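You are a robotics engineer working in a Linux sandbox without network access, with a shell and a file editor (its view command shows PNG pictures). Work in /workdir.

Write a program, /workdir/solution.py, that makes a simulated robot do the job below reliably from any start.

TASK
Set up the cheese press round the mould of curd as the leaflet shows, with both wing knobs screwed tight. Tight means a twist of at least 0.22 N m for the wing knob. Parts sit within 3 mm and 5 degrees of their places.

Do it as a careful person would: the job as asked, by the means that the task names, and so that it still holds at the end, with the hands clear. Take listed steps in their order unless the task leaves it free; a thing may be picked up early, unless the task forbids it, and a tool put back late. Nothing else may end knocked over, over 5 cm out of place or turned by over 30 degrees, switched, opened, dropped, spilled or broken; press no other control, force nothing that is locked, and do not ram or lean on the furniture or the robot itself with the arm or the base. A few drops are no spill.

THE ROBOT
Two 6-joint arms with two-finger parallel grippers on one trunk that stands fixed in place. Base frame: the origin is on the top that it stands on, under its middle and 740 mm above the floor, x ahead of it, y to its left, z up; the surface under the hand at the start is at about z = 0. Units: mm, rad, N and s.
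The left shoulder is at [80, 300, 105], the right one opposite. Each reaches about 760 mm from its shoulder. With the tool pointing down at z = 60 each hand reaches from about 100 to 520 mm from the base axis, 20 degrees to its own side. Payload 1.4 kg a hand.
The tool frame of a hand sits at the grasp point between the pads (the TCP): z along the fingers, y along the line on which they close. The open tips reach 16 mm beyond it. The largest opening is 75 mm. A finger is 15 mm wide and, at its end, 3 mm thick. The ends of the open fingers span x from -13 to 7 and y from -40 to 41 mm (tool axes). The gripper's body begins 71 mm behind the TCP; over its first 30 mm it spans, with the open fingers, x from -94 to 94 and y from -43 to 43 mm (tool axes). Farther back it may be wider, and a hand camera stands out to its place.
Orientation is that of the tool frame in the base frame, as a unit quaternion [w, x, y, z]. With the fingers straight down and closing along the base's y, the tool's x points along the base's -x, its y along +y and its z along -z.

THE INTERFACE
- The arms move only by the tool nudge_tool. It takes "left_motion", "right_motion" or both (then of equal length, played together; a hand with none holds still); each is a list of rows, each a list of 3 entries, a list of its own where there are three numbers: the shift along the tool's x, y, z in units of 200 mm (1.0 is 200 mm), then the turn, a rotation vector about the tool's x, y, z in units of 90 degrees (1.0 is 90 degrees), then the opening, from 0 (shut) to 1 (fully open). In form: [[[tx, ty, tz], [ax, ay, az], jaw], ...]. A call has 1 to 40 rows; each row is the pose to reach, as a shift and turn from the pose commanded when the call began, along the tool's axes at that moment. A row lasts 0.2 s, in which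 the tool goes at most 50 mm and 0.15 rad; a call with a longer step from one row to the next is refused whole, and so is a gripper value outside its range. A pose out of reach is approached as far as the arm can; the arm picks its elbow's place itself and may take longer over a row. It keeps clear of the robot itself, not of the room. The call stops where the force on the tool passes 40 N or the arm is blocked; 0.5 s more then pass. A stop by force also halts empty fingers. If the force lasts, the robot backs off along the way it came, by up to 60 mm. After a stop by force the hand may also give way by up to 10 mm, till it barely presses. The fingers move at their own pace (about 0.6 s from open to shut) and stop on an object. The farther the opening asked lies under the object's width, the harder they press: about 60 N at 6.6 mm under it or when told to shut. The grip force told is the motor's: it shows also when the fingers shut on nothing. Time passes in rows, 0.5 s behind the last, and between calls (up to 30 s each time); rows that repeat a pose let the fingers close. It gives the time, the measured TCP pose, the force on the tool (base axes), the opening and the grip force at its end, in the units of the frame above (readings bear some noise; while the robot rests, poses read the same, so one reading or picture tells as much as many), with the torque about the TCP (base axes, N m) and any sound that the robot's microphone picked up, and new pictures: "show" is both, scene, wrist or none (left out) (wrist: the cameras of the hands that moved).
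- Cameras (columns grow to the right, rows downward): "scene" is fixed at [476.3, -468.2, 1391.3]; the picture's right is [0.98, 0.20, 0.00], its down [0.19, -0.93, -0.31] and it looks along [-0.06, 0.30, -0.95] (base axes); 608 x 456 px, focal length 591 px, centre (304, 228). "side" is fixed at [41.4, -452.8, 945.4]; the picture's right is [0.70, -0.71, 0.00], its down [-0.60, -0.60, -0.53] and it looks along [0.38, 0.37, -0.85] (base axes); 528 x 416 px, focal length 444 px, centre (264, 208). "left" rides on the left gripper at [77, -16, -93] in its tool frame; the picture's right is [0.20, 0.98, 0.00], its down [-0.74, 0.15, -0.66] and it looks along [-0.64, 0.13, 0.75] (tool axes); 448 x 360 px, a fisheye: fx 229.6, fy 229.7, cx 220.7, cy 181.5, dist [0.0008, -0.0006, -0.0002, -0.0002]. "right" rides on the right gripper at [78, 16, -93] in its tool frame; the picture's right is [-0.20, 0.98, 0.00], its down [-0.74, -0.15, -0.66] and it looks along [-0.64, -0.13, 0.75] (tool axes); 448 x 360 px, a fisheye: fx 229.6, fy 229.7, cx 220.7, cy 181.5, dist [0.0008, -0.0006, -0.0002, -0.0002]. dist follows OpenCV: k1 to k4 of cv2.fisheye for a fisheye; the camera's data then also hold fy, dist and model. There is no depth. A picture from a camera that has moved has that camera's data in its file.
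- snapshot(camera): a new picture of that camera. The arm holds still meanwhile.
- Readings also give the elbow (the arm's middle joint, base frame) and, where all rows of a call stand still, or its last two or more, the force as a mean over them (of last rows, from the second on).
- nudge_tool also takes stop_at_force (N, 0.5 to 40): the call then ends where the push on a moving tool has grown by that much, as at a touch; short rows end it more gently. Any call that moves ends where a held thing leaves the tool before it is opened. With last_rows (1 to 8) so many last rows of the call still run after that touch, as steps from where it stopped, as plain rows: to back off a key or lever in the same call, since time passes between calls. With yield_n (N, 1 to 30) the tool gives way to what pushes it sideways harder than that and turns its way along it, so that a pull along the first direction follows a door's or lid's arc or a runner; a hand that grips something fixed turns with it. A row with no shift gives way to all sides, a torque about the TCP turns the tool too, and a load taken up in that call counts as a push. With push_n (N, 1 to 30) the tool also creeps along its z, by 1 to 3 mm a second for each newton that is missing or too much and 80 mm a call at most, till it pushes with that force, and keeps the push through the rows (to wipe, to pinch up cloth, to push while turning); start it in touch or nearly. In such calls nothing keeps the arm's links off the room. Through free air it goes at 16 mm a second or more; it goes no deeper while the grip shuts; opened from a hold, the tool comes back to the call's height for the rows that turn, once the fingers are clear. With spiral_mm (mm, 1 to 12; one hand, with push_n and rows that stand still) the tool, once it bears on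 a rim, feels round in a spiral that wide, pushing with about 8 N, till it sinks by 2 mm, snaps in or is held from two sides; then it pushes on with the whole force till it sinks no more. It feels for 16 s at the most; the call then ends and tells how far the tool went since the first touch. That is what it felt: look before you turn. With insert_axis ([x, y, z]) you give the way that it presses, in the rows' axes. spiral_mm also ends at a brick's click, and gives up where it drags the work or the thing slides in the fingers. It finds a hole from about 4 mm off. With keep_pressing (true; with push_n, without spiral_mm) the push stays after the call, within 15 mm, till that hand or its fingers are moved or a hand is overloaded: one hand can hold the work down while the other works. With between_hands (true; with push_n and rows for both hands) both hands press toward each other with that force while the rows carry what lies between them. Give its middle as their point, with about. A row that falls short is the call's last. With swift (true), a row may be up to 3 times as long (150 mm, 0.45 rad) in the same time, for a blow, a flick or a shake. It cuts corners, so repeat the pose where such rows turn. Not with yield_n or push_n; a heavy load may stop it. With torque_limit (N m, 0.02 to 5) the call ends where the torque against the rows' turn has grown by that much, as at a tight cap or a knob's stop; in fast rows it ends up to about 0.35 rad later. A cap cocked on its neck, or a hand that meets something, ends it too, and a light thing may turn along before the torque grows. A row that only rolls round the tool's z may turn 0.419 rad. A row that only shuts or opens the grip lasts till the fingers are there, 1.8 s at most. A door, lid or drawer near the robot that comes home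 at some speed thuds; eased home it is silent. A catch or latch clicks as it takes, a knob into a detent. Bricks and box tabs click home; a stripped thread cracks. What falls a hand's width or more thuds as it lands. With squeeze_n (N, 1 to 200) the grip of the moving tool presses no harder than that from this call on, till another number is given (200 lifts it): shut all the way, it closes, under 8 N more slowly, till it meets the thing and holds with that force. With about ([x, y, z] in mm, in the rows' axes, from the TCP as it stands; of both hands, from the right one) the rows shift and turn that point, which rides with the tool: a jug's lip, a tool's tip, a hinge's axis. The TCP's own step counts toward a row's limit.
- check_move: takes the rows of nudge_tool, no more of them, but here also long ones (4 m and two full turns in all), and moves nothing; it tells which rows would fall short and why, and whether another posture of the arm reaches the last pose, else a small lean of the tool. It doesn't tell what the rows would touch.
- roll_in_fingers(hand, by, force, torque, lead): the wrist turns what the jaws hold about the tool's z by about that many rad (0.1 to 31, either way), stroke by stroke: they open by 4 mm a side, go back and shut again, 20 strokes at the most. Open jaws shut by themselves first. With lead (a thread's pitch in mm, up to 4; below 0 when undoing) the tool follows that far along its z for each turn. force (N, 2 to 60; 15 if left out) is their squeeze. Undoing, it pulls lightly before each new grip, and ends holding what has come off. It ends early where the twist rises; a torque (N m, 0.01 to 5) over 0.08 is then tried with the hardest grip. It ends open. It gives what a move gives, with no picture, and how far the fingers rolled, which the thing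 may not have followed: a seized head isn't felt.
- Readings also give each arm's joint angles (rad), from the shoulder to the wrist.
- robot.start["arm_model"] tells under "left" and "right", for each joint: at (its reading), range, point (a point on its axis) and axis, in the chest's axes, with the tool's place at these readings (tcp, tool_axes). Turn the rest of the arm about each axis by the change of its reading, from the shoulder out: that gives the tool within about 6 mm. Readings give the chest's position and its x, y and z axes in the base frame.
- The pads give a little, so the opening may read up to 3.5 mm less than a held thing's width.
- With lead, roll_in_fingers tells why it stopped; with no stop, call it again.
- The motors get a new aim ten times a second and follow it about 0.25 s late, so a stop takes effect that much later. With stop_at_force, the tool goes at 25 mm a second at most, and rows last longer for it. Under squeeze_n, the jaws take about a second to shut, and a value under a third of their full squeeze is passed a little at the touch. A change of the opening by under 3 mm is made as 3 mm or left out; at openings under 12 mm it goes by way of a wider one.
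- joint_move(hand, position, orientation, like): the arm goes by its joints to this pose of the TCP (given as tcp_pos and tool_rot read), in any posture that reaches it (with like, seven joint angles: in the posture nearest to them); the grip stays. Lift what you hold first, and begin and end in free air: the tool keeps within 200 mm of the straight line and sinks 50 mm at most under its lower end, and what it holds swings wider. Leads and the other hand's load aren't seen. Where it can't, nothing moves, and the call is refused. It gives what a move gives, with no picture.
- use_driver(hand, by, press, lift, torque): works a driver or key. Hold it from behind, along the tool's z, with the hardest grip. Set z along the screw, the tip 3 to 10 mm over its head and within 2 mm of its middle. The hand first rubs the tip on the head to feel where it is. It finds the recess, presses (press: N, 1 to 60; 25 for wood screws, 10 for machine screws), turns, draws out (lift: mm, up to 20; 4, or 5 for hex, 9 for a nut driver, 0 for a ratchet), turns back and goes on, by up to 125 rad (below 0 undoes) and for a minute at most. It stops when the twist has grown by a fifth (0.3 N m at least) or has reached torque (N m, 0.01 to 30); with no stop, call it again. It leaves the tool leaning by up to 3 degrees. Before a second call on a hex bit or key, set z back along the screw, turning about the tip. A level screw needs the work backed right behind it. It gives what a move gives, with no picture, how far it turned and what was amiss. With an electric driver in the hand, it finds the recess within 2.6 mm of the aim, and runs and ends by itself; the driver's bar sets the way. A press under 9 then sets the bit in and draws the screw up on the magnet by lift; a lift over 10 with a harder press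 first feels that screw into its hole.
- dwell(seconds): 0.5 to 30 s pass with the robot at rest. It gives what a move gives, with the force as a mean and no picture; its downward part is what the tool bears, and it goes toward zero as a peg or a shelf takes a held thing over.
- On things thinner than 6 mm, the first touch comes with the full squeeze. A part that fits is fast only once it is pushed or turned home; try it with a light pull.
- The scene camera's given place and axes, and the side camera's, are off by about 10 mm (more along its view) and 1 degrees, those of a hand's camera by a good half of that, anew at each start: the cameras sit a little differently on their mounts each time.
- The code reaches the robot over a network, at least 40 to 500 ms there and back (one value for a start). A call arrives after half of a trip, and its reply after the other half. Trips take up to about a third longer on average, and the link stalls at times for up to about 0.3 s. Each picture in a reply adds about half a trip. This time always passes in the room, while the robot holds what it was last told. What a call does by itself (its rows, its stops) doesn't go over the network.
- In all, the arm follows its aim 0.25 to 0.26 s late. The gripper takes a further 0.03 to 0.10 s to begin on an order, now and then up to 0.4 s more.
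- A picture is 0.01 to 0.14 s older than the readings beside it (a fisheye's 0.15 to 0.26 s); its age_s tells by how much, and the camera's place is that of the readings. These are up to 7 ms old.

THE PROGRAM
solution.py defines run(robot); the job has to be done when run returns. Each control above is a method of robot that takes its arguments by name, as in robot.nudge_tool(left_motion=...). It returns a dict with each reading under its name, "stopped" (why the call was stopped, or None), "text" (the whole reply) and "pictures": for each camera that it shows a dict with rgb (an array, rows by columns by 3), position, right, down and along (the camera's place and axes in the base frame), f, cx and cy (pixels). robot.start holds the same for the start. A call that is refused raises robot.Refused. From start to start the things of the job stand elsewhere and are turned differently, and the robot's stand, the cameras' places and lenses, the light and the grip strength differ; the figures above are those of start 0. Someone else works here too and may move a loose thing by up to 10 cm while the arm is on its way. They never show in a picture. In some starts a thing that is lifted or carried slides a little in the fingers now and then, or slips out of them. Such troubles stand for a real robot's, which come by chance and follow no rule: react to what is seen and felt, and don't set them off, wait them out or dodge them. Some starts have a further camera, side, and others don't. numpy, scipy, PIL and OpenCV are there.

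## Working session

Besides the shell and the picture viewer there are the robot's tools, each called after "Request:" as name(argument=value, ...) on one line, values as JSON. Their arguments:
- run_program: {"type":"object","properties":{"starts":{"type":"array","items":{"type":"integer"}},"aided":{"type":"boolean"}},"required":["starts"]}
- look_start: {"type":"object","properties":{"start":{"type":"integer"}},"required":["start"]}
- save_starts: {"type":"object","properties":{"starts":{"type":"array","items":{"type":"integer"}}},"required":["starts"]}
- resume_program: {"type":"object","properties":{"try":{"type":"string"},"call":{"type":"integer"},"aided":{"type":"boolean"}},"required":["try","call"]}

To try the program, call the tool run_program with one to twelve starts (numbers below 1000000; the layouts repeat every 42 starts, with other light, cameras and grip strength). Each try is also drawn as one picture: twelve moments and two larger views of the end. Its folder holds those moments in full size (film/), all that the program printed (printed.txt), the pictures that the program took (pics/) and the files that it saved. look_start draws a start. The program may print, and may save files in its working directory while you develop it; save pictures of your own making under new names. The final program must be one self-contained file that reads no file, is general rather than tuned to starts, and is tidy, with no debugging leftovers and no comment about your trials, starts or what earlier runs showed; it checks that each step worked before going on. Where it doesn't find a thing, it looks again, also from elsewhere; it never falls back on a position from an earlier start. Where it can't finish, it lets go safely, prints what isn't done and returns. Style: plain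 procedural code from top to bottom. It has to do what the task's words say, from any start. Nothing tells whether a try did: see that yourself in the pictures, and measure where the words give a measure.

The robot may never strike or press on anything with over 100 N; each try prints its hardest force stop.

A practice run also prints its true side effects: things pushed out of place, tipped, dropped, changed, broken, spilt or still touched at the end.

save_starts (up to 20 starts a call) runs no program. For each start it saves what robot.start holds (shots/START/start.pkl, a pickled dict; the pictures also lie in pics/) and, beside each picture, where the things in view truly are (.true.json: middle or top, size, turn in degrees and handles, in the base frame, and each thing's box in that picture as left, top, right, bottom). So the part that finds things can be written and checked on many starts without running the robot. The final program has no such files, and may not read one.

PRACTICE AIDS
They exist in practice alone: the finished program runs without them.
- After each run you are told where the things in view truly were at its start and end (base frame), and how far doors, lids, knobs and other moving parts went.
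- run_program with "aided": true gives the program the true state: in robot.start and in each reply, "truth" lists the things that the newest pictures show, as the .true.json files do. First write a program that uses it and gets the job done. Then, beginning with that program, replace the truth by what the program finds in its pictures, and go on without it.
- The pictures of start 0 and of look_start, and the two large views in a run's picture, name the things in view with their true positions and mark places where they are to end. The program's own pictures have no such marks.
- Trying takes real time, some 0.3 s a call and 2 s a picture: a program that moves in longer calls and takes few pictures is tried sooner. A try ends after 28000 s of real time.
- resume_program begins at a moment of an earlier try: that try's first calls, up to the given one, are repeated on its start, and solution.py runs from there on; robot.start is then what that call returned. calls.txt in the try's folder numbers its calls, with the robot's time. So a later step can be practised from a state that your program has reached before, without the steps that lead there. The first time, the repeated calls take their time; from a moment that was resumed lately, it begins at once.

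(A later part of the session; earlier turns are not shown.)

```bash
cd /workdir && cat src/e_hand.py src/f_motion.py
```

```text
# ---------------------------------------------------------------- the hands in the filter
# An arm's errors are six joint offsets, a shift of its foot, and a small twist of the tool that changes with posture.

CAMERA_MOUNT = {"left": pose(rot([-0.5991, -0.4877, 1.304]), (77.5, -16.0, -93.5)),
                "right": pose(rot([-0.5151, -0.6324, 1.6898]), (77.5, 16.0, -93.5))}
POSTURE_SIGMAS = np.r_[[2.0] * 3, [0.4 * DEG] * 3]
ARM_SIGMAS = np.r_[[1.6 * DEG] * 6, 6, 6, 5, POSTURE_SIGMAS]
arms = {}


def add_hand(hand, q, gap):
    arms[hand] = Record(q=q, command=q, errors=np.zeros(15), gain=None, bias=np.zeros(6), jaw=1.0, held=None, weight=0.0, mishaps=[])
    frames[hand] = Record(kind="palm", parent=None, T=None, block=new_block(ARM_SIGMAS), arm=arms[hand])
    locate_hand(hand)
    put(hand + " camera", world(hand) @ CAMERA_MOUNT[hand], (5, 5, 0.5 * DEG, 0.5 * DEG), hand)
    for name in fingers(hand):
        frames[name] = Record(kind="finger_" + name[-1], parent=hand, T=None, block=np.zeros(0, int), arm=None)
    set_gap(hand, gap)


def fingers(hand):
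    return [hand + " finger a", hand + " finger b"]


def set_gap(hand, gap):
    arms[hand].gap = gap
    for name, side in zip(fingers(hand), (1, -1)):
        frames[name].T = shift(0, side * (gap / 2 if gap > 0.4 else -1.15), 0)


def posture_twist(hand):
    return pose(rot(arms[hand].errors[12:]), arms[hand].errors[9:12])


def true_pose(hand, q):
    """Where the tool really is at these joint readings."""
    errors = arms[hand].errors
    return shift(*errors[6:9]) @ fk(hand, q + errors[:6]) @ posture_twist(hand)


def joints_for(hand, T):
    """The joint readings at which the tool really is at T."""
    errors = arms[hand].errors
    return ik(hand, shift(*-errors[6:9]) @ T @ inv(posture_twist(hand))) - errors[:6]


def locate_hand(hand):
    arm = arms[hand]
    frames[hand].T = true_pose(hand, arm.q)
    arm.gain = np.hstack([arm_jacobian(hand, arm.q + arm.errors[:6]), np.eye(6)[:, :3] @ frames[hand].T[:3, :3].T, np.eye(6)])


def lose_posture(hand):
    """Allows for the tool being less well placed than was thought."""
    block = frames[hand].block[9:]
    belief.cov[block, block] += (1.5 * POSTURE_SIGMAS) ** 2


def hand_moved(hand, q):
    """Takes a new joint reading; what was known of the posture's twist fades with the way gone."""
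    arm, block = arms[hand], frames[hand].block[9:]
    way = norm(q - arm.q)
    keep = np.exp(-way / 1.2 - 0.02 * min(way / (2 * DEG), 1))
    belief.cov[block, :] *= keep
    belief.cov[:, block] *= keep
    belief.cov[block, block] += (1 - keep ** 2) * POSTURE_SIGMAS ** 2
    arm.q, arm.errors = q, arm.errors * np.r_[np.ones(9), np.full(6, keep)]
    locate_hand(hand)


# ---------------------------------------------------------------- the arms as balls, and how far they are from things

def finger_balls():
    balls = []
    for z in (14.6, 11, 7, 2, -4, -11, -19, -28, -38, -50):
        front, back, inner, outer = (np.interp(-z, -FINGER[:, 0], FINGER[:, k]) for k in range(1, 5))
        r = (outer - inner) / 2
        balls += [(x, inner + r, z, r) for x in np.linspace(front - r, back + r, int((front - back - 2 * r) / max(3.5, 1.2 * r)) + 2)]
    return np.array(balls)


FINGER_BALLS = finger_balls()
BODY_BALLS = np.array([(x, y, -73, 15) for x in np.linspace(-85, -7, 6) for y in np.linspace(-34, 34, 5)]
                      + [(-44, 0, z, 34) for z in (-108, -135)] + [(-78, y, -95, 22) for y in (-10, 10)])
CAMERA_BALLS = np.array([(84, -18, -104, 22)] + [(-10 + 80 * t, -16 * t, -120 + 12 * t, 10) for t in np.linspace(0, 1, 8)])
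LINK_BALLS = np.array([  # the link, the share of the way along it, the offset to its outer side, the radius
    (0, 0.1, 0, 45), (0, 0.4, 0, 42), (0, 0.7, 0, 42), (1, 0, 0, 50), (1, 0.08, 48, 46), (1, 0.26, 43, 43), (1, 0.43, 33, 42), (1, 0.6, 23, 42),
    (1, 0.78, 13, 44), (2, 0, 0, 48), (2, 0.4, 40, 42), (2, 1, 64, 40), (2, 0.5, 0, 44), (2, 1, 0, 42)])
FIXTURES = model(tube(56, 0, 90), tube(44, 80, 220, x=-25), box((770, 1200), (-2000, 2000), (0, 2000)),
                 *[piece for y in (-300, 300) for piece in (box((20, 100), (y - 118, y + 118), (0, 48)), tube(74, 0, 135, x=60, y=y))]).solids


def hand_balls(hand, gap):
    """Rows of centre and radius in the tool frame."""
    opened = FINGER_BALLS + [0, gap / 2, 0, 0]
    return np.vstack([opened, opened * [1, -1, 1, 1], BODY_BALLS, CAMERA_BALLS * [1, SIDE[hand], 1, 1]])


def wary_balls(hand, gap):
    """The hand's balls, swollen the more the farther they are from the fingertips."""
    balls = hand_balls(hand, gap)
    balls[:, 3] += np.clip(-0.05 * balls[:, 2], 0, 4)
    return balls


def link_balls(hand, q):
    """Centres and radii of the balls that cover an arm's links."""
    errors, k = arms[hand].errors, LINK_BALLS[:, 0].astype(int)
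    joints = np.stack(arm_points(hand, q + errors[:6])[:4], -2)
    along = np.diff(joints, axis=-2)
    outer = unit(np.cross(along, np.cross(along[..., :1, :], along[..., 1:2, :])))
    return (joints[..., k, :] + LINK_BALLS[:, 1:2] * along[..., k, :] + LINK_BALLS[:, 2:3] * outer[..., k, :] + errors[6:9]), LINK_BALLS[:, 3]


def thing_balls(kind, T):
    edges = MODELS[kind].edges
    edges = edges[::max(3, len(edges) // 120)]
    return np.column_stack([apply(T, edges[:, :3]), np.abs(edges[:, 6]) * (np.abs(edges[:, 6]) < 5)])


def carried_balls(hand, gap=None):
    held = arms[hand].held
    balls = hand_balls(hand, arms[hand].gap if gap is None else gap)
    return balls if held is None else np.vstack([balls, thing_balls(frames[held].kind, frames[held].T)])


def hidden_by_links(eye, ray, length, hands):
    covered = np.zeros(len(ray), bool)
    for hand in set(hands) & set(arms):
        centres, radii = link_balls(hand, arms[hand].q)
        centres, radii = np.vstack([centres, apply(world(hand), CAMERA_BALLS[:, :3] * [1, SIDE[hand], 1])]) - eye, np.r_[radii, CAMERA_BALLS[:, 3] - 2]
        if norm(centres[len(LINK_BALLS)]) < 40:
            centres, radii = centres[:-14], radii[:-14]
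        along = np.clip(ray @ centres.T, 0, length[:, None])
        covered |= (norm(centres - ray[:, None] * along[..., None]) < radii).any(1)
    return covered


def things():
    """The names of the things that are known and are not in a hand."""
    return [name for name, frame in frames.items() if frame.kind and not set(chain(name)) & set(SIDE)]


def least_distances(points, radii, obstacles, limit):
    """For each row of balls the least distance, up to a limit, from obstacles given as solids and their pose."""
    least = np.full(len(points), float(limit))
    rows, radii = np.repeat(np.arange(len(points)), len(radii)), np.tile(radii, len(points))
    points = points.reshape(-1, 3).astype(np.float32)
    x, y, z = points.T.copy()
    z -= radii
    for solids, where in obstacles:
        corners = apply(where, np.vstack([solid.corners for solid in solids]))
        low, high = corners.min(0) - limit, corners.max(0) + limit
        near = np.flatnonzero(z < high[2])
        near = near[(x[near] + radii[near] > low[0]) & (x[near] - radii[near] < high[0])]
        near = near[(y[near] + radii[near] > low[1]) & (y[near] - radii[near] < high[1])]
        if len(near):
            local = apply(inv(where), points[near])
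            np.minimum.at(least, rows[near], np.min([solid_distance(solid, local) for solid in solids], 0) - radii[near])
    return least


def carry(T, balls):
    return balls[:, :3] @ np.swapaxes(T[..., :3, :3], -1, -2) + T[..., None, :3, 3]


def clearance(hand, qs, balls, ignore=(), extra=(), other_arm=True, limit=40.0):
    """For rows of joint readings: the least distance of the arm, and of these balls in its tool frame, from everything.
    The robot keeps clear of its own body by its readings, so that is judged both by them and by the true pose."""
    T = true_pose(hand, qs)
    links, link_radii = link_balls(hand, qs)
    points, radii = np.concatenate([carry(T, balls), links[:, 3:]], 1), np.r_[balls[:, 3], link_radii[3:]]
    fixtures = [([solid], np.eye(4)) for solid in FIXTURES]
    loose = [(frames[name].kind, world(name)) for name in things() if name not in ignore] + list(extra)
    least = least_distances(points, radii, fixtures + [(MODELS[kind].solids, where) for kind, where in loose], limit)
    least = np.minimum(least, (points[..., 2] - radii).min(1))
    near = T[:, 0, 3] < 290
    least[near] = np.minimum(least[near], least_distances(carry(fk(hand, qs[near]), balls), balls[:, 3] - 3, fixtures, limit))
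    mine, my_radii = coarse_balls(hand, T, links, link_radii)
    least = np.minimum(least, (norm(mine[:, len(link_radii) - 1:, None] - links[:, None, :3]) - my_radii[len(link_radii) - 1:, None] - 45).min((1, 2)) + 15)
    if other_arm:
        other = OTHER[hand]
        theirs, their_radii = coarse_balls(other, world(other), *link_balls(other, arms[other].q))
        least = np.minimum(least, (norm(mine[:, :, None] - theirs) - my_radii[:, None] - their_radii).min((1, 2)) - 10)
    return least


def coarse_balls(hand, T, links, link_radii):
    balls = np.array([(-44, 0, -120, 45), (-44, 0, -65, 78), (-8, 0, -12, 48), (84, -18 * SIDE[hand], -104, 25), (35, -8 * SIDE[hand], -112, 25)], float)
    if arms[hand].held:
        shape, where = MODELS[frames[arms[hand].held].kind], frames[arms[hand].held].T
        balls = np.vstack([balls, [(*apply(where, shape.middle + [x, 0, 0]), min(shape.radius, 60)) for x in np.array([-0.7, 0, 0.7]) * shape.radius * (shape.radius > 100)]])
    return np.concatenate([links, carry(T, balls)], -2), np.r_[link_radii, balls[:, 3]]


# ---------------------------------------------------------------- moving the arms
# The joints are soft and have friction, so each command leads its aim by the friction in the way that the joint is to
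# go, by the give under the load and the wanted push, and by a learnt remainder.

STIFFNESS = np.array([80.0, 80, 80, 10, 10, 10]) * 1000
FRICTION = np.array([0.41, 0.34, 0.41, 0.92, 0.67, 0.78]) * DEG
link = Record(robot=None, reply=None, view=None)


class Setback(Exception):
    """A step did not work and may be tried again."""


def read_joints(reply, hand):
    w, x, y, z = reply[hand + "_tool_rot"]
    return ik(hand, pose(Rotation.from_quat([x, y, z, w]).as_matrix(), reply[hand + "_tcp_pos"]))


def take_readings(reply):
    link.reply = reply
    for hand in SIDE:
        hand_moved(hand, read_joints(reply, hand))
        set_gap(hand, reply[hand + "_finger_gap"])


def give(hand, q, force, point, torque=(0, 0, 0)):
    """How far the joints' commands must lead for this force and torque (room's axes, N and N mm) at a point of the tool."""
    R = true_pose(hand, q)[:3, :3]
    force = R.T @ force
    return arm_jacobian(hand, q + arms[hand].errors[:6]).T @ np.r_[force, np.cross(point, force) + R.T @ torque] / STIFFNESS


def friction_lead(hand, q, lean):
    """The lead that overcomes the joints' friction, which grows with the arm's own weight on them, and their sag."""
    _, elbow, knuckle, _, T = arm_points(hand, q + 1e-4 * np.eye(7, 6))
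    lift = 2.1 * elbow[:, 2] + 4.0 * knuckle[:, 2] + 93 * T[:, 2, 2]
    drag = (lift[:6] - lift[6]) / 1e-4 / STIFFNESS
    return lean * (FRICTION + np.abs(drag)) + 0.24 * drag


def load_give(hand, q):
    arm = arms[hand]
    if arm.held is None:
        return 0.0
    return give(hand, q, arm.weight * UP, apply(frames[arm.held].T, MODELS[frames[arm.held].kind].middle))


def send(hand, commands, jaws, **options):
    """Plays joint commands as rows; ends with a setback if the robot stops them."""
    arm, rows, last = arms[hand], [], arms[hand].command
    for command, jaw in zip(commands, np.broadcast_to(jaws, len(commands))):
        command = np.clip(command, JOINT_LOW + [0, 0, FOREARM_BEND + 0.1, 0, 0, 0] + 0.01, JOINT_HIGH - 0.01)
        step = inv(fk(hand, last)) @ fk(hand, command)
        n = int(max(norm(step[:3, 3]) / 45, norm(rotvec(step[:3, :3])) / 0.135)) + 1
        rows += [(last + (command - last) * (k + 1) / n, float(jaw)) for k in range(n)]
        last = command
    for first in range(0, len(rows), 40):
        part, back = rows[first:first + 40], inv(fk(hand, arm.command))
        steps = [back @ fk(hand, command) for command, _ in part]
        motion = [[(step[:3, 3] / 200).tolist(), (rotvec(step[:3, :3]) / (np.pi / 2)).tolist(), jaw] for step, (_, jaw) in zip(steps, part)]
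        was = arm.q, arm.command  #D
        take_readings(link.robot.nudge_tool(**{hand + "_motion": motion}, **options))
        dev_move(hand, was, part)  #D
        arm.command, arm.jaw = part[-1]
        if link.reply["stopped"]:
            arm.command = arm.q
            raise Setback(link.reply["stopped"])
        if "short" in link.reply["text"]:
            note("SHORT", link.reply["text"][:600])  #D
            arm.command = arm.q
            raise Setback(f"the {hand} arm fell short")


def drive(hand, qs, leads=0.0, jaws=None, learn=True, **options):
    """Takes the joints through these readings, one a row; `leads` are further leads of the commands, for a push."""
    arm, commands, lean = arms[hand], [], np.zeros(6)
    for before, q in zip([arm.q, *qs], qs):
        lean = np.clip(lean + (q - before) / (0.2 * DEG), -1, 1)
        commands.append(q + arm.bias + friction_lead(hand, q, lean) + load_give(hand, q))
    send(hand, np.array(commands) + leads, arm.jaw if jaws is None else jaws, **options)
    if learn and np.abs(qs[-1] - arm.q).max() < 3 * DEG:
        arm.bias = np.clip(arm.bias + 0.45 * (qs[-1] - arm.q) * (np.abs(lean) > 0.9), -1.5 * DEG, 1.5 * DEG)


def eased(length, step):
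    """Fractions of a way, one a row, that start and end gently."""
    places, at = [], 0.0
    while at < length - 0.05 * step or not places:
        at += min(step, 0.45 * step + 0.8 * at, 0.2 * step + 0.45 * (length - at))
        places.append(min(at / max(length, 1e-6), 1))
    return np.array(places[:-1] + [1.0])


def way_length(A, B):
    return max(norm(A[:3, 3] - B[:3, 3]), 280 * norm(rotvec(A[:3, :3].T @ B[:3, :3])))


def straight(hand, A, B, step):
    qs = joints_for(hand, np.array([blend(A, B, t) for t in eased(way_length(A, B), step)]))
    if joint_room(qs).min() < -0.02:
        raise Setback(f"the {hand} arm can't reach that far")
    return qs


def glide(hand, T, step=12.0, **options):
    """Moves the tool in a straight line, `step` mm a row."""
    drive(hand, straight(hand, world(hand), T, step), **options)


def settle(hand, T, within, points=np.zeros((1, 3)), tries=3):
    """Corrects the tool till these points of it are as near to their places as asked, and returns how near they are."""
    for attempt in range(tries + 1):
        off = norm((apply(world(hand), points) - apply(T, points)) * [1, 1, 0.4]).max()
        if off < within or attempt == tries:
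            return off
        q = straight(hand, T, T, 1)[-1]
        drive(hand, [(arms[hand].q + q) / 2, q])


def stand_off(hand, T, ways):
    """The first pose that the arm can reach of those so far back from T and so far up."""
    poses = np.array([shift(0, 0, up) @ T @ shift(0, 0, -back) for back, up in ways])
    return poses[np.minimum(joint_room(joints_for(hand, poses)), 0.04).argmax()]


def set_jaws(hand, opening, **options):
    send(hand, [arms[hand].command] * 2, opening / 75, **options)


# ---------------------------------------------------------------- paths through free air
# Paths run in stances: the tool's bearing, distance and height from the arm's foot, and how far it has turned, apart from
# the bearing, since the path began.

STANCE_SCALE = np.array([400, 1, 1, 200, 200, 170])
RANDOM = np.random.default_rng(1)


def bearing_of(hand, T):
    return heading(T[:3, 3] - arm_foot(hand))


def stance_of(hand, T):
    p, now = T[:3, 3] - arm_foot(hand), world(hand)
    turn = rz(-heading(p)) @ T[:3, :3] @ now[:3, :3].T @ rz(bearing_of(hand, now))
    return np.array([heading(p), np.hypot(p[0], p[1]), p[2], *rotvec(turn)])


def stance_poses(hand, stances):
    (bearing, distance, height), now = stances.T[:3], world(hand)
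    turn = Rotation.from_rotvec(bearing[:, None] * UP) * Rotation.from_rotvec(stances[:, 3:])
    T = np.tile(np.eye(4), (len(bearing), 1, 1))
    T[:, :3, :3] = turn.as_matrix() @ rz(-bearing_of(hand, now)) @ now[:3, :3]
    T[:, :3, 3] = arm_foot(hand) + np.column_stack([distance * np.cos(bearing), distance * np.sin(bearing), height])
    return T


def plan_path(hand, goal, balls, margin):
    """Grows two trees of stances, from here and from the goal, till they meet. Returns a path that keeps a margin from
    everything, as rows of stance and clearance, or None."""
    ends = np.array([stance_of(hand, world(hand)), stance_of(hand, goal)]) * STANCE_SCALE
    end_room = clearance(hand, joints_for(hand, stance_poses(hand, ends / STANCE_SCALE)), balls)
    floor = min(ends[:, 2].min() - 5, 130)
    sway = np.array([120, 110, 130, *((10, 25) if arms[hand].held in ("mould", "dish") else (40, 90)), 110])

    def free(points):
        qs = joints_for(hand, stance_poses(hand, points / STANCE_SCALE))
        away = norm(points[:, None] - ends)
        good = (joint_room(qs) > np.minimum(0.05, 0.001 * away.min(1) - 0.03)) & (points[:, 2] > floor)
        if good.any():
            good[good] = clearance(hand, qs[good], balls, limit=margin + 1) > np.minimum(margin, (end_room - 2 + 0.12 * away[good]).min(1))
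        return good

    def between(a, b):
        return a + (b - a) * np.linspace(0, 1, int(norm(b - a) / 12) + 2)[:, None]

    def shortened(path):
        for _ in range(40):
            i, j = np.sort(RANDOM.choice(len(path), 2, replace=False))
            leg = between(path[i], path[j])
            if norm(path[j] - path[i]) < 0.97 * norm(np.diff(path[i:j + 1], axis=0)).sum() and free(leg).all():
                path = np.vstack([path[:i], leg, path[j + 1:]])
        qs = joints_for(hand, stance_poses(hand, path / STANCE_SCALE))
        return np.column_stack([path / STANCE_SCALE, clearance(hand, qs, balls)])

    trees, tried = [[ends[:1]], [ends[1:]]], set()
    for _ in range(40):
        tips = [np.array([branch[-1] for branch in tree]) for tree in trees]
        gaps = norm(tips[0][:, None] - tips[1])
        pairs = [divmod(k, len(tips[1])) for k in np.argsort(gaps.ravel())[:len(tried) + 4].tolist()]
        for i, j in [pair for pair in pairs if pair not in tried][:4]:
            tried.add((i, j))
            bridge = between(tips[0][i], tips[1][j])
            if free(bridge).all():
                return shortened(np.vstack([trees[0][i][:-1], bridge, trees[1][j][-2::-1]]))
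        for tree, nodes, others in zip(trees, tips, tips[::-1]):
            aims = np.vstack([nodes[RANDOM.integers(len(nodes), size=16)], others[RANDOM.integers(len(others), size=8)]])
            aims += RANDOM.normal(size=aims.shape) * sway + [0, 0, 40, 0, 0, 0]
            aims[:, 3:5] = np.clip(aims[:, 3:5], ends[:, 3:5].min(0) - 2 * sway[3:5], ends[:, 3:5].max(0) + 2 * sway[3:5])
            roots = norm(aims[:, None] - nodes).argmin(1)
            shoots = nodes[roots, None] + unit(aims - nodes[roots])[:, None] * (12 * np.arange(1, 9)[:, None])
            lengths = free(shoots.reshape(-1, 6)).reshape(len(aims), -1).cumprod(1).sum(1)
            tree += [np.vstack([tree[root], shoot[:n]]) for root, shoot, n in zip(roots, shoots, lengths) if n]
    return None


def travel(hand, goal, opening=None):
    """Takes the tool to a pose round whatever is in the way, the slower the nearer it passes."""
    arm = arms[hand]
    balls = carried_balls(hand) if opening is None else np.vstack([carried_balls(hand), hand_balls(hand, opening)[:2 * len(FINGER_BALLS)]])
    for margin in (24, 14, 9, 5):
        path = plan_path(hand, goal, balls, margin)
        if path is not None:
            break
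    else:
        raise Setback(f"the {hand} arm finds no free way")
    poses = stance_poses(hand, path[:, :6])
    qs = joints_for(hand, poses)
    steps = np.maximum([way_length(A, B) for A, B in zip(poses, poses[1:])], 260 * np.abs(np.diff(qs, axis=0)).max(1))
    speed = np.clip(1.1 * minimum_filter1d(path[1:, 6], 5), 12, 28 if arm.held else 38)
    rows = np.r_[0, np.cumsum(steps / speed + 1e-6)]
    at = eased(rows[-1], 1.0) * rows[-1]
    qs = np.column_stack([np.interp(np.r_[at, at[-1]], rows, q) for q in qs.T])
    arm.bias = arm.bias * np.exp(-norm(qs[-1] - arm.q))
    drive(hand, qs, jaws=None if opening is None else opening / 75, learn=False)
```

```bash
cd /workdir && cat src/g_rest.py src/h_look.py
```

```text
# ---------------------------------------------------------------- how the things may lie

ROUND = ("mould", "follower", "block", "spring", "washer", "pin")
TWO_ENDED = ("base", "wooden_bar", "metal_bar", "rest")
LEVELS = dict(wooden_bar=(0, 14), metal_bar=(14, 0), spring=(0, 9.7, 30), washer=(20, 9.7, 0, 30), pin=(9.7, 0, 30), knob=(0, 9.7, 30))


def kind_of(name):
    return name.split()[0]


def resting(kind, R):
    """The pose of a part that lies on the top turned so, with its middle over the origin."""
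    shape = MODELS[kind]
    return pose(R, (*-(R @ shape.middle)[:2] * (abs(R[2, 2]) < 0.9), -(shape.corners @ R[2]).min()))


RESTING = {kind: [resting(kind, np.eye(3))] for kind in MODELS}
for lying in ("spring", "pin", "knob"):
    RESTING[lying].append(resting(lying, rx(np.pi / 2)))


def spins(name):
    """Whether a thing looks the same however it is turned round the upright."""
    return kind_of(name) in ROUND and abs(world(name)[2, 2]) > 0.9


# ---------------------------------------------------------------- finding things anywhere in a picture
# Each way that a thing may lie gives a stencil of level edges and coloured spots, which is slid and turned over a plan of the top.

WOOD, WHITE = (0.28, -0.12, -0.06, 0.2, 0.14, 0.07), (0.63, -0.68, -0.27, 0.27, 0.13, 0.06)
COLOURS = dict(  # brightness, red over blue and red over green, in logarithms and against the top's; then their spreads
    top=(0, 0, 0, 0.25, 0.11, 0.055), base=WOOD, board=WOOD, rest=WOOD, block=WOOD, follower=WHITE, metal_bar=WHITE, washer=WHITE,
    dish=(0.3, -0.72, -0.28, 0.4, 0.2, 0.08), mould=(0.3, -0.53, -0.22, 0.4, 0.15, 0.06), leaflet=(0.47, -0.52, -0.21, 0.25, 0.1, 0.05),
    wooden_bar=(-0.37, -0.1, 0.08, 0.22, 0.15, 0.06), pin=(-0.36, 0.42, 0.76, 0.35, 0.4, 0.3), spring=(-0.2, -1.5, -0.6, 0.35, 0.4, 0.25),
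    knob=(-1.05, -0.6, -0.2, 0.35, 0.3, 0.13))
LIKELY = dict(base=0.4, board=0.33, rest=0.38, leaflet=0.35, pin=0.35, block=0.52, washer=0.55, metal_bar=0.55)


def plan_of(view):
    """A grid over the part of the top that a view shows well, and the picture's colours against the top's."""
    if view.plan is None:
        camera, low, high, cell = world(view.camera), np.array([-30.0, -760]), np.array([760.0, 760]), 3.0
        if view.fisheye:
            middle = (camera[:3, 3] + 0.55 * camera[2, 3] * camera[:3, 2])[:2]
            low, high, cell = np.maximum(low, middle - 380), np.minimum(high, middle + 380), 2.2
        grid = np.stack(np.meshgrid(*(np.arange(a, max(b, a + 9), cell) for a, b in zip(low, high)), [0.0], indexing="ij"), -1)[:, :, 0]
        logs = np.log(np.maximum(view.rgb, 0) + 8)
        colours = np.dstack([logs.mean(2), logs[..., 0] - logs[..., 2], logs[..., 0] - logs[..., 1]])
        pixels = project(view, apply(inv(camera), grid[::6, ::6]))
        top = colours[tuple(pixels[in_picture(view, pixels)].astype(int).T[::-1])]
        top = top[(np.abs(top[:, 1:] - (0.72, 0.3)) < (0.3, 0.13)).all(1)]
        view.plan = Record(grid=grid.astype(np.float32), cell=cell, back=inv(camera).astype(np.float32), layers={},
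                           colours=colours - (np.median(top, 0) if len(top) > 50 else (4.68, 0.72, 0.3)))
    return view.plan


def colour_map(view, kind):
    """For each pixel the chance that it has the colour of a kind of thing."""
    plan = plan_of(view)
    if kind not in plan.layers:
        mine, top = (np.exp(-0.5 * (((plan.colours - COLOURS[k][:3]) / COLOURS[k][3:]) ** 2).sum(2)) for k in (kind, "top"))
        plan.layers[kind] = (mine / (mine + top + 0.03)).astype(np.float32)
    return plan.layers[kind]


def plan_layer(view, level, feature):
    """How much the plan, raised to a height, shows of a kind's colour or of edges in one of twelve headings."""
    plan = plan_of(view)
    if level not in plan.layers:
        local = apply(plan.back, plan.grid + np.float32([0, 0, level]))
        pixels = project(view, local).astype(np.float32)
        slopes = [np.gradient(pixels, axis=axis) for axis in (0, 1)]
        plan.layers[level] = np.where(in_picture(view, pixels)[..., None] & (local[..., 2:] > 0), pixels, -9), slopes
    if (level, feature) not in plan.layers:
        pixels, (along_x, along_y) = plan.layers[level]
        if feature in COLOURS:
            layer = cv2.remap(colour_map(view, feature), pixels, None, cv2.INTER_LINEAR)
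        else:
            tangent = along_x * np.float32(np.cos(feature * np.pi / 12)) + along_y * np.float32(np.sin(feature * np.pi / 12))
            layer = cv2.dilate(map_values(view, pixels, tangent[..., ::-1] * np.float32([1, -1])), np.ones((2, 2)))
        plan.layers[level, feature] = np.pad(np.clip(60 * layer, -100, 100).astype(np.int8), 120)
    return plan.layers[level, feature]


def coloured_solids(kind):
    return MODELS[kind].solids[dict(base=slice(0, 1), pin=slice(1, 2)).get(kind, slice(None))]


def upper_spots(kind, T):
    """Points spread over the coloured upper side of a thing that lies at the pose T."""
    solids = coloured_solids(kind)
    corners = apply(T, np.vstack([solid.corners for solid in solids]))
    low, high = corners.min(0), corners.max(0)
    axes = [np.linspace(a, b, 12)[1:-1] for a, b in zip(low[:2], high[:2])] + [np.arange(high[2], low[2], -1.5)]
    columns = np.stack(np.meshgrid(*axes, indexing="ij"), -1).reshape(100, -1, 3)
    inside = np.min([solid_distance(solid, apply(inv(T), columns)) for solid in solids], 0) < -1
    return columns[np.arange(100), inside.argmax(1)][inside.any(1)]


def stencil(kind, T):
    """The level edges, as points and headings, and the coloured spots that a thing at the pose T shows from above."""
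    eye = apply(inv(T), 3000 * UP)
    points, directions, weights = model_edges(kind, eye, 1.0, 0)
    keep = (np.abs(directions @ T[2, :3]) < 0.3) & (weights > 0.4)
    for solid in MODELS[kind].solids:
        keep &= length_inside(solid, eye, points) < 1.5
    keep = np.flatnonzero(keep)[np.linspace(0, keep.sum() - 1, 70).astype(int)]
    spots = upper_spots(kind, T)
    return apply(T, points[keep]), heading((directions[keep] @ T[:3, :3].T).T), spots[np.linspace(0, len(spots) - 1, 25).astype(int)]


def ways_to_lie(kind):
    """The poses in which a kind of thing is sought, the usual one first."""
    ways = [shift(0, 0, level) @ T for T in RESTING[kind] for level in LEVELS.get(kind, (0,))[:3 if kind == "washer" else 1 + kind.endswith("bar")]]
    others = dict(knob=[rx(np.pi)], wooden_bar=[rx(-30 * DEG), rx(30 * DEG)]).get(kind, [])
    return (ways[::-1] if kind == "knob" else ways) + [resting(kind, R) for R in others]


def sightings(view, kind):
    """Where a kind of thing may be in a view, the likeliest first, as score, how usual it is to lie so, and pose."""
    plan, found = plan_of(view), []
    rows, columns = plan.grid.shape[:2]
    for way, T in enumerate(ways_to_lie(kind)):
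        points, headings, spots = stencil(kind, T)
        period = 0 if kind in ROUND and abs(T[2, 2]) > 0.9 else np.pi if kind in TWO_ENDED or kind == "spring" else 2 * np.pi
        reach = min(norm(points[:, :2]).max(), 120) if kind != "dish" else 20
        yaws = np.linspace(0, period, int(period * reach / (2.5 * plan.cell)) + 1, endpoint=False)
        best, best_yaw = np.full((rows, columns), -999, np.int16), np.zeros((rows, columns))
        for yaw in yaws:
            features = [*np.round((headings + yaw) * 12 / np.pi).astype(int) % 12] + [kind] * len(spots)
            score = np.zeros((rows, columns), np.int16)
            for (x, y, z), feature in zip(np.vstack([points, spots]) @ rz(yaw).T, features):
                step = 4 if z < 90 and kind != "leaflet" else 24
                i, j = round(x / plan.cell) + 120, round(y / plan.cell) + 120
                score += plan_layer(view, step * round(z / step), feature)[i:i + rows, j:j + columns]
            best_yaw[score > best] = yaw
            best = np.maximum(best, score)
        for _ in range(12):
            at = np.unravel_index(best.argmax(), best.shape)
            found.append((best[at] / 60 / len(features), 1 if way == 0 else 0.7 if kind == "pin" else 0.88, shift(*plan.grid[at]) @ pose(rz(best_yaw[at])) @ T))
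            best[norm(plan.grid - plan.grid[at]) < min(MODELS[kind].radius, 30)] = -999
    return sorted(found, key=lambda item: -item[0] * item[1] ** 0.5)


def colour_fit(view, name):
    """How well a thing's colour fills its outline and ends there, with wood round it; and how much of it is in sight."""
    kind, T, camera = kind_of(name), world(name), world(view.camera)
    eye, solids, height = camera[:3, 3], coloured_solids(kind), np.median(upper_spots(kind, T)[:, 2])
    rays = apply(T, np.vstack([solid.corners for solid in solids])) - eye
    if rays[:, 2].max() > -20:
        return 0.0, 0.0
    shadow = eye + rays * (height - eye[2]) / rays[:, 2:]
    pixel = norm(shadow.mean(0) - eye) / view.f
    steps = np.linspace(-1, 1, 48) * (0.6 * np.ptp(shadow, axis=0).max() + 5 * pixel)
    points = np.stack(np.meshgrid(steps, steps, [0.0]), -1).reshape(-1, 3) + (shadow.min(0) + shadow.max(0)) / 2
    floor = apply(inv(T), eye + (points - eye) * eye[2] / (eye[2] - height))
    inside = np.any([length_inside(solid, apply(inv(T), eye), floor) > 0 for solid in solids], 0)
    away = cv2.distanceTransform(np.uint8(~inside).reshape(48, 48), cv2.DIST_L2, 3).ravel() - 2 * pixel / (steps[1] - steps[0])
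    pixels = project(view, apply(inv(camera), points))
    clear = in_picture(view, pixels) & ~hidden(eye, points, [name])
    within, around = (tuple(pixels[clear & part].round().astype(int).T[::-1]) for part in (inside, (away > 0.5) & (away < 5)))
    if min(len(within[0]), len(around[0])) < 10:
        return 0.0, 0.0
    own, wood = colour_map(view, kind), np.abs(plan_of(view).colours[around][:, 1:] - (-0.08, -0.03)) < (0.35, 0.16)
    contrast = (own[within].mean() - 0.8 * own[around].mean()) / (0.4 if COLOURS[kind] == WOOD or kind == "leaflet" else 0.7)
    view.last = (own[within].mean(), own[around].mean(), wood.all(1).mean(), clear[inside].mean())  #D
    return min(contrast, 1.1) * min(wood.all(1).mean() / (0.3 if kind == "leaflet" else 0.55), 1), clear[inside].mean()


def is_free(view, name):
    """Whether a thing stands clear of the robot's feet and of the other things, and isn't its twin seen once more."""
    eye, points = world(view.camera)[:3, 3], upper_spots(kind_of(name), world(name)) - UP
    taken = np.any([solid_distance(solid, points) < 0 for solid in FIXTURES], 0)
    for other in set(things()) - {name}:
        back, twin = inv(world(other)), kind_of(other) == kind_of(name)
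        for solid in MODELS[kind_of(other)].solids:
            taken |= length_inside(solid, apply(back, eye), apply(back, 2 * points - eye)) > 0 if twin else solid_distance(solid, apply(back, points)) < 0
    return taken.mean() < 0.25


def try_pose(view, name, T):
    """Takes a thing to lie at about the pose T, pulls it on to the view's edges, and rates the fit."""
    kind = kind_of(name)
    put(name, T, (40, 7 if kind in LEVELS else 0.3, 2.5 * DEG * kind.endswith("bar"), 0), None, kind)
    loosen(name, 0, 0, 0, 0 if spins(name) else 0.2)
    if not is_free(view, name) or min(colour_fit(view, name)) < 0.25:
        return 0.0
    refine([outline(view, name)])
    colour, in_sight = colour_fit(view, name)
    return agreement(outline(view, name)) * colour * min(1, 0.5 + 0.7 * in_sight)


def forget(name):
    put(name, np.eye(4), (0, 0, 0, 0))
    frames[name].proofs = 0


def discover(view, names):
    """Seeks these missing things all over a view, and takes those that fit well."""
    offers = []
    for kind, name in {kind_of(name): name for name in names}.items():
        before, tried = remember(), 0
        for score, usual, T in sightings(view, kind):
            if score > 0.2 and tried < 8:
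                rating = try_pose(view, name, T)
                tried += rating > 0
                offers.append((rating * usual * MODELS[kind].radius ** 0.1, rating, kind, world(name)))
                restore(before)
        forget(name)
    view.offers = offers  #D
    for _, rating, kind, T in sorted(offers, key=lambda offer: -offer[0]):
        name = next((name for name in names if kind_of(name) == kind and name not in things()), None)
        if name and rating > LIKELY.get(kind, 0.45):
            before = remember()
            frames[name].proofs = 1
            if try_pose(view, name, T) < LIKELY.get(kind, 0.45):
                restore(before)
                forget(name)


# ---------------------------------------------------------------- looking

SEEN = 0.3


def take_view(camera):
    picture = link.robot.snapshot(camera=camera)["pictures"][camera]
    if camera + " camera" not in frames:
        left, _, right = np.linalg.svd(np.array([picture["right"], picture["down"], picture["along"]]).T)
        put(camera + " camera", pose(left @ right, picture["position"]), (12, 20, 1.2 * DEG, 1.2 * DEG))
    view = make_view(camera + " camera", picture)
    view.picture = picture  #D
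    return view


def doubt(name):
    """The standard error of a thing's own place."""
    block = frames[name].block
    return np.sqrt(belief.cov[block[:3], block[:3]].max())


def shaken(name, mm):
    """Allows for a thing having shifted by about that much on what it stands on."""
    shape = MODELS[frames[name].kind]
    upright = abs(world(name)[2, 2]) > 0.9
    loosen(name, mm, 0.1 * mm, 0.0, 0.0 if frames[name].kind in ROUND and upright else min(mm / shape.radius, 0.2))


def slid(name, mm):
    """Allows for a held thing having slid and swivelled between the pads."""
    frame = frames[name]
    swivel = min(mm * 1.2 * DEG, 8 * DEG)
    back = inv(frame.T)
    turn = np.vstack([np.cross(back[:3, 3], back[:3, :3].T).T, back[:3, :3]])
    ways = np.hstack([np.vstack([back[:3, :3], np.zeros((3, 3))]) * [mm, 0.2 * mm, mm], turn * [0.4 * swivel, swivel, 0.4 * swivel]])
    if frame.kind in ROUND:
        ways[5] = 0
    belief.cov[np.ix_(frame.block, frame.block)] += ways @ ways.T


def shown(view, name):
    """Whether enough of a thing is in the view to judge it."""
    shape = MODELS[frames[name].kind]
    size = shape.radius * view.f / norm(apply(world(name), shape.middle) - world(view.camera)[:3, 3])
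    return size > 5 and len(outline(view, name).points) > max(12, 1.0 * min(size, 60))


def match_among(view, name, guesses):
    """Fits a thing from the likeliest of several poses, of which the first is favoured, and keeps the best fit."""
    frame, rated = frames[name], []
    for k, T in enumerate(guesses):
        frame.T = inv(world(frame.parent)) @ T
        edges = outline(view, name, 1.5)
        if len(edges.points) >= 6:
            pixels, normals, _, weights = linearise(edges)
            rated.append((map_scores(view, pixels, normals, weights) + (k == 0), k))
    frame.T = inv(world(frame.parent)) @ guesses[0]
    before, best = remember(), (0.0, remember())
    for _, k in sorted(rated, reverse=True)[:5]:
        frame.T = inv(world(frame.parent)) @ guesses[k]
        best = max(best, (match(view, [name]) + 0.04 * (k == 0), remember()), key=lambda item: item[0])
        restore(before)
    restore(best[1])


def look(camera, *wanted, guesses=None):
    """Takes a picture and corrects the filter by it. Returns how well each thing that should show agrees with it.
    `guesses` are motions, in the room's axes, that the first wanted thing may have made."""
    view = link.view = take_view(camera)
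    unsure = wanted[0] if guesses is not None else None
    if unsure:
        guesses = inv(world(frames[unsure].parent)) @ guesses @ world(unsure)
    eye = world(view.camera)[:3, 3]
    for name in things():
        shaken(name, 0.1)
    if camera in SIDE and arms[camera].gap > 30 and not arms[camera].held and doubt(view.camera) > 0.35:
        match(view, fingers(camera), SEEN)
    held = [arm.held for arm in arms.values() if arm.held]
    if camera in SIDE and arms[camera].held:
        match(view, [arms[camera].held], SEEN)
    around = sorted(things(), key=lambda name: norm(apply(world(name), MODELS[frames[name].kind].middle) - eye) - 2 * MODELS[frames[name].kind].radius)
    around = [name for name in around if (name != "leaflet" or name in wanted) and shown(view, name)]
    around = [name for k, name in enumerate(around) if k < 9 or name in wanted]
    around = [name for name in around if name != unsure]
    known = [name for name in around if doubt(name) < 1.6] or around
    before = remember()
    match(view, known)
    if min([agreement(outline(view, name)) for name in known], default=1) < SEEN:
        known = [name for name in known if agreement(outline(view, name)) >= SEEN]
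        restore(before)
        match(view, known)
    for name in around:
        if name not in known or doubt(name) > 1:
            match(view, [name], SEEN + 0.05)
    if unsure:
        match_among(view, unsure, world(frames[unsure].parent) @ guesses)
        around.append(unsure)
    for hand in SIDE:
        if hand != camera and norm(world(hand)[:3, 3] - eye) < 420:
            match(view, fingers(hand) + [name for name in held if name == arms[hand].held], SEEN)
    found = {name: agreement(outline(view, name)) for name in around + [name for name in held if shown(view, name)]}
    trace_view(view, found, wanted)  #D
    return found


PARKED = {hand: pose(rz(65 * DEG * side), arm_foot(hand)) @ pose(ry(-20 * DEG) @ DOWN, (230, 0, 240)) for hand, side in SIDE.items()}


def park(hand):
    if way_length(world(hand), PARKED[hand]) > 40:
        travel(hand, PARKED[hand])


def room_beside(hand, qs, other_poses):
    """The clearance of these joint readings, with the other tool where it is and at each of the given poses."""
    other, balls = arms[OTHER[hand]], carried_balls(hand, 75)
    room, now = clearance(hand, qs, balls, limit=60), other.q
    for T in other_poses:
        other.q = joints_for(OTHER[hand], T)
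        locate_hand(OTHER[hand])
        room = np.minimum(room, clearance(hand, qs, balls[:1], things(), limit=60))
    other.q = now
    locate_hand(OTHER[hand])
    return room


def viewpoints(hand, points, distance, steepness, across=None, other_poses=()):
    """Tool poses from which the hand's camera sees the points, the best first: near to the given distance and
    steepness, and if possible square to the direction `across`."""
    random, n, target = np.random.default_rng(2), 4000, np.mean(points, 0)
    bearing = heading(target - arm_foot(hand)) + random.uniform(-1.7, 1.7, n)
    steep, far = np.clip(steepness + random.normal(size=n) * 0.3, 0.1, 1.5), distance * np.exp(random.uniform(-0.1, 0.8, n))
    ray = np.column_stack([np.cos(bearing) * np.cos(steep), np.sin(bearing) * np.cos(steep), -np.sin(steep)])
    angles = np.column_stack([bearing + np.pi / 2, np.pi / 2 + steep, random.normal(size=n) * 0.6, -random.uniform(15, 27, n) * DEG])
    R = Rotation.from_euler("ZXZ", angles[:, :3]).as_matrix() @ Rotation.from_euler("x", angles[:, 3:]).as_matrix()
    T = np.tile(np.eye(4), (n, 1, 1))
    T[:, :3, :3], T[:, :3, 3] = R, target - ray * far[:, None]
    T = T @ inv(frames[hand + " camera"].T)
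    qs = joints_for(hand, T)
    cost = 2 * np.log(far / distance) + (steep - steepness) ** 2 + 0.15 * angles[:, 2] ** 2
    if across is not None:
        cost += 2.5 * (np.cos(bearing - heading(across))) ** 2
    best = [k for k in np.argsort(cost) if joint_room(qs[k]) > 0.12 and T[k, 2, 3] > 70 and abs(T[k, 2, 1]) < 0.85][:150]
    best = [k for k, room in zip(best, room_beside(hand, qs[best], other_poses) if best else []) if room > 32][:40]
    own = [hand] + fingers(hand)
    for k in best:
        cost[k] += 4 * hidden(target - ray[k] * far[k], np.array(points), own, [OTHER[hand]]).mean()
    return [T[k] for k in sorted(best, key=lambda k: cost[k])]


def go_and_see(hand, points, distance, steepness, across=None, other_poses=()):
    """Takes the hand to where its camera sees the points; tells whether there is such a place."""
    for T in viewpoints(hand, points, distance, steepness, across, other_poses)[:3]:
        try:
            travel(hand, T, 75)
            return True
        except Setback:
            continue
    return False



# ---------------------------------------------------------------- searching

ALL = ["base", "leaflet", "board", "rest", "dish", "mould", "follower", "block", "wooden_bar", "spring 1", "spring 2", "metal_bar",
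       "washer 1", "washer 2", "knob 1", "knob 2", "pin"]


def search(camera, names):
    """Checks these things against a new picture, forgets those that it belies, and seeks those that are missing."""
    seen = look(camera, *names)
    for name in set(names) & set(seen):
        colour, in_sight = colour_fit(link.view, name)
        note("  judged", name, round(seen[name], 2), round(colour, 2), round(in_sight, 2)) if seen[name] * colour < 0.4 and in_sight > 0.6 else 0  #D
        if in_sight > 0.4 and seen[name] * colour > 0.9 * LIKELY.get(kind_of(name), 0.45):
            frames[name].proofs += 1
        elif in_sight > 0.7 and seen[name] * colour < (0.28 if frames[name].proofs < 2 else 0.12):
            forget(name)
    discover(link.view, [name for name in names if name not in things()])
```

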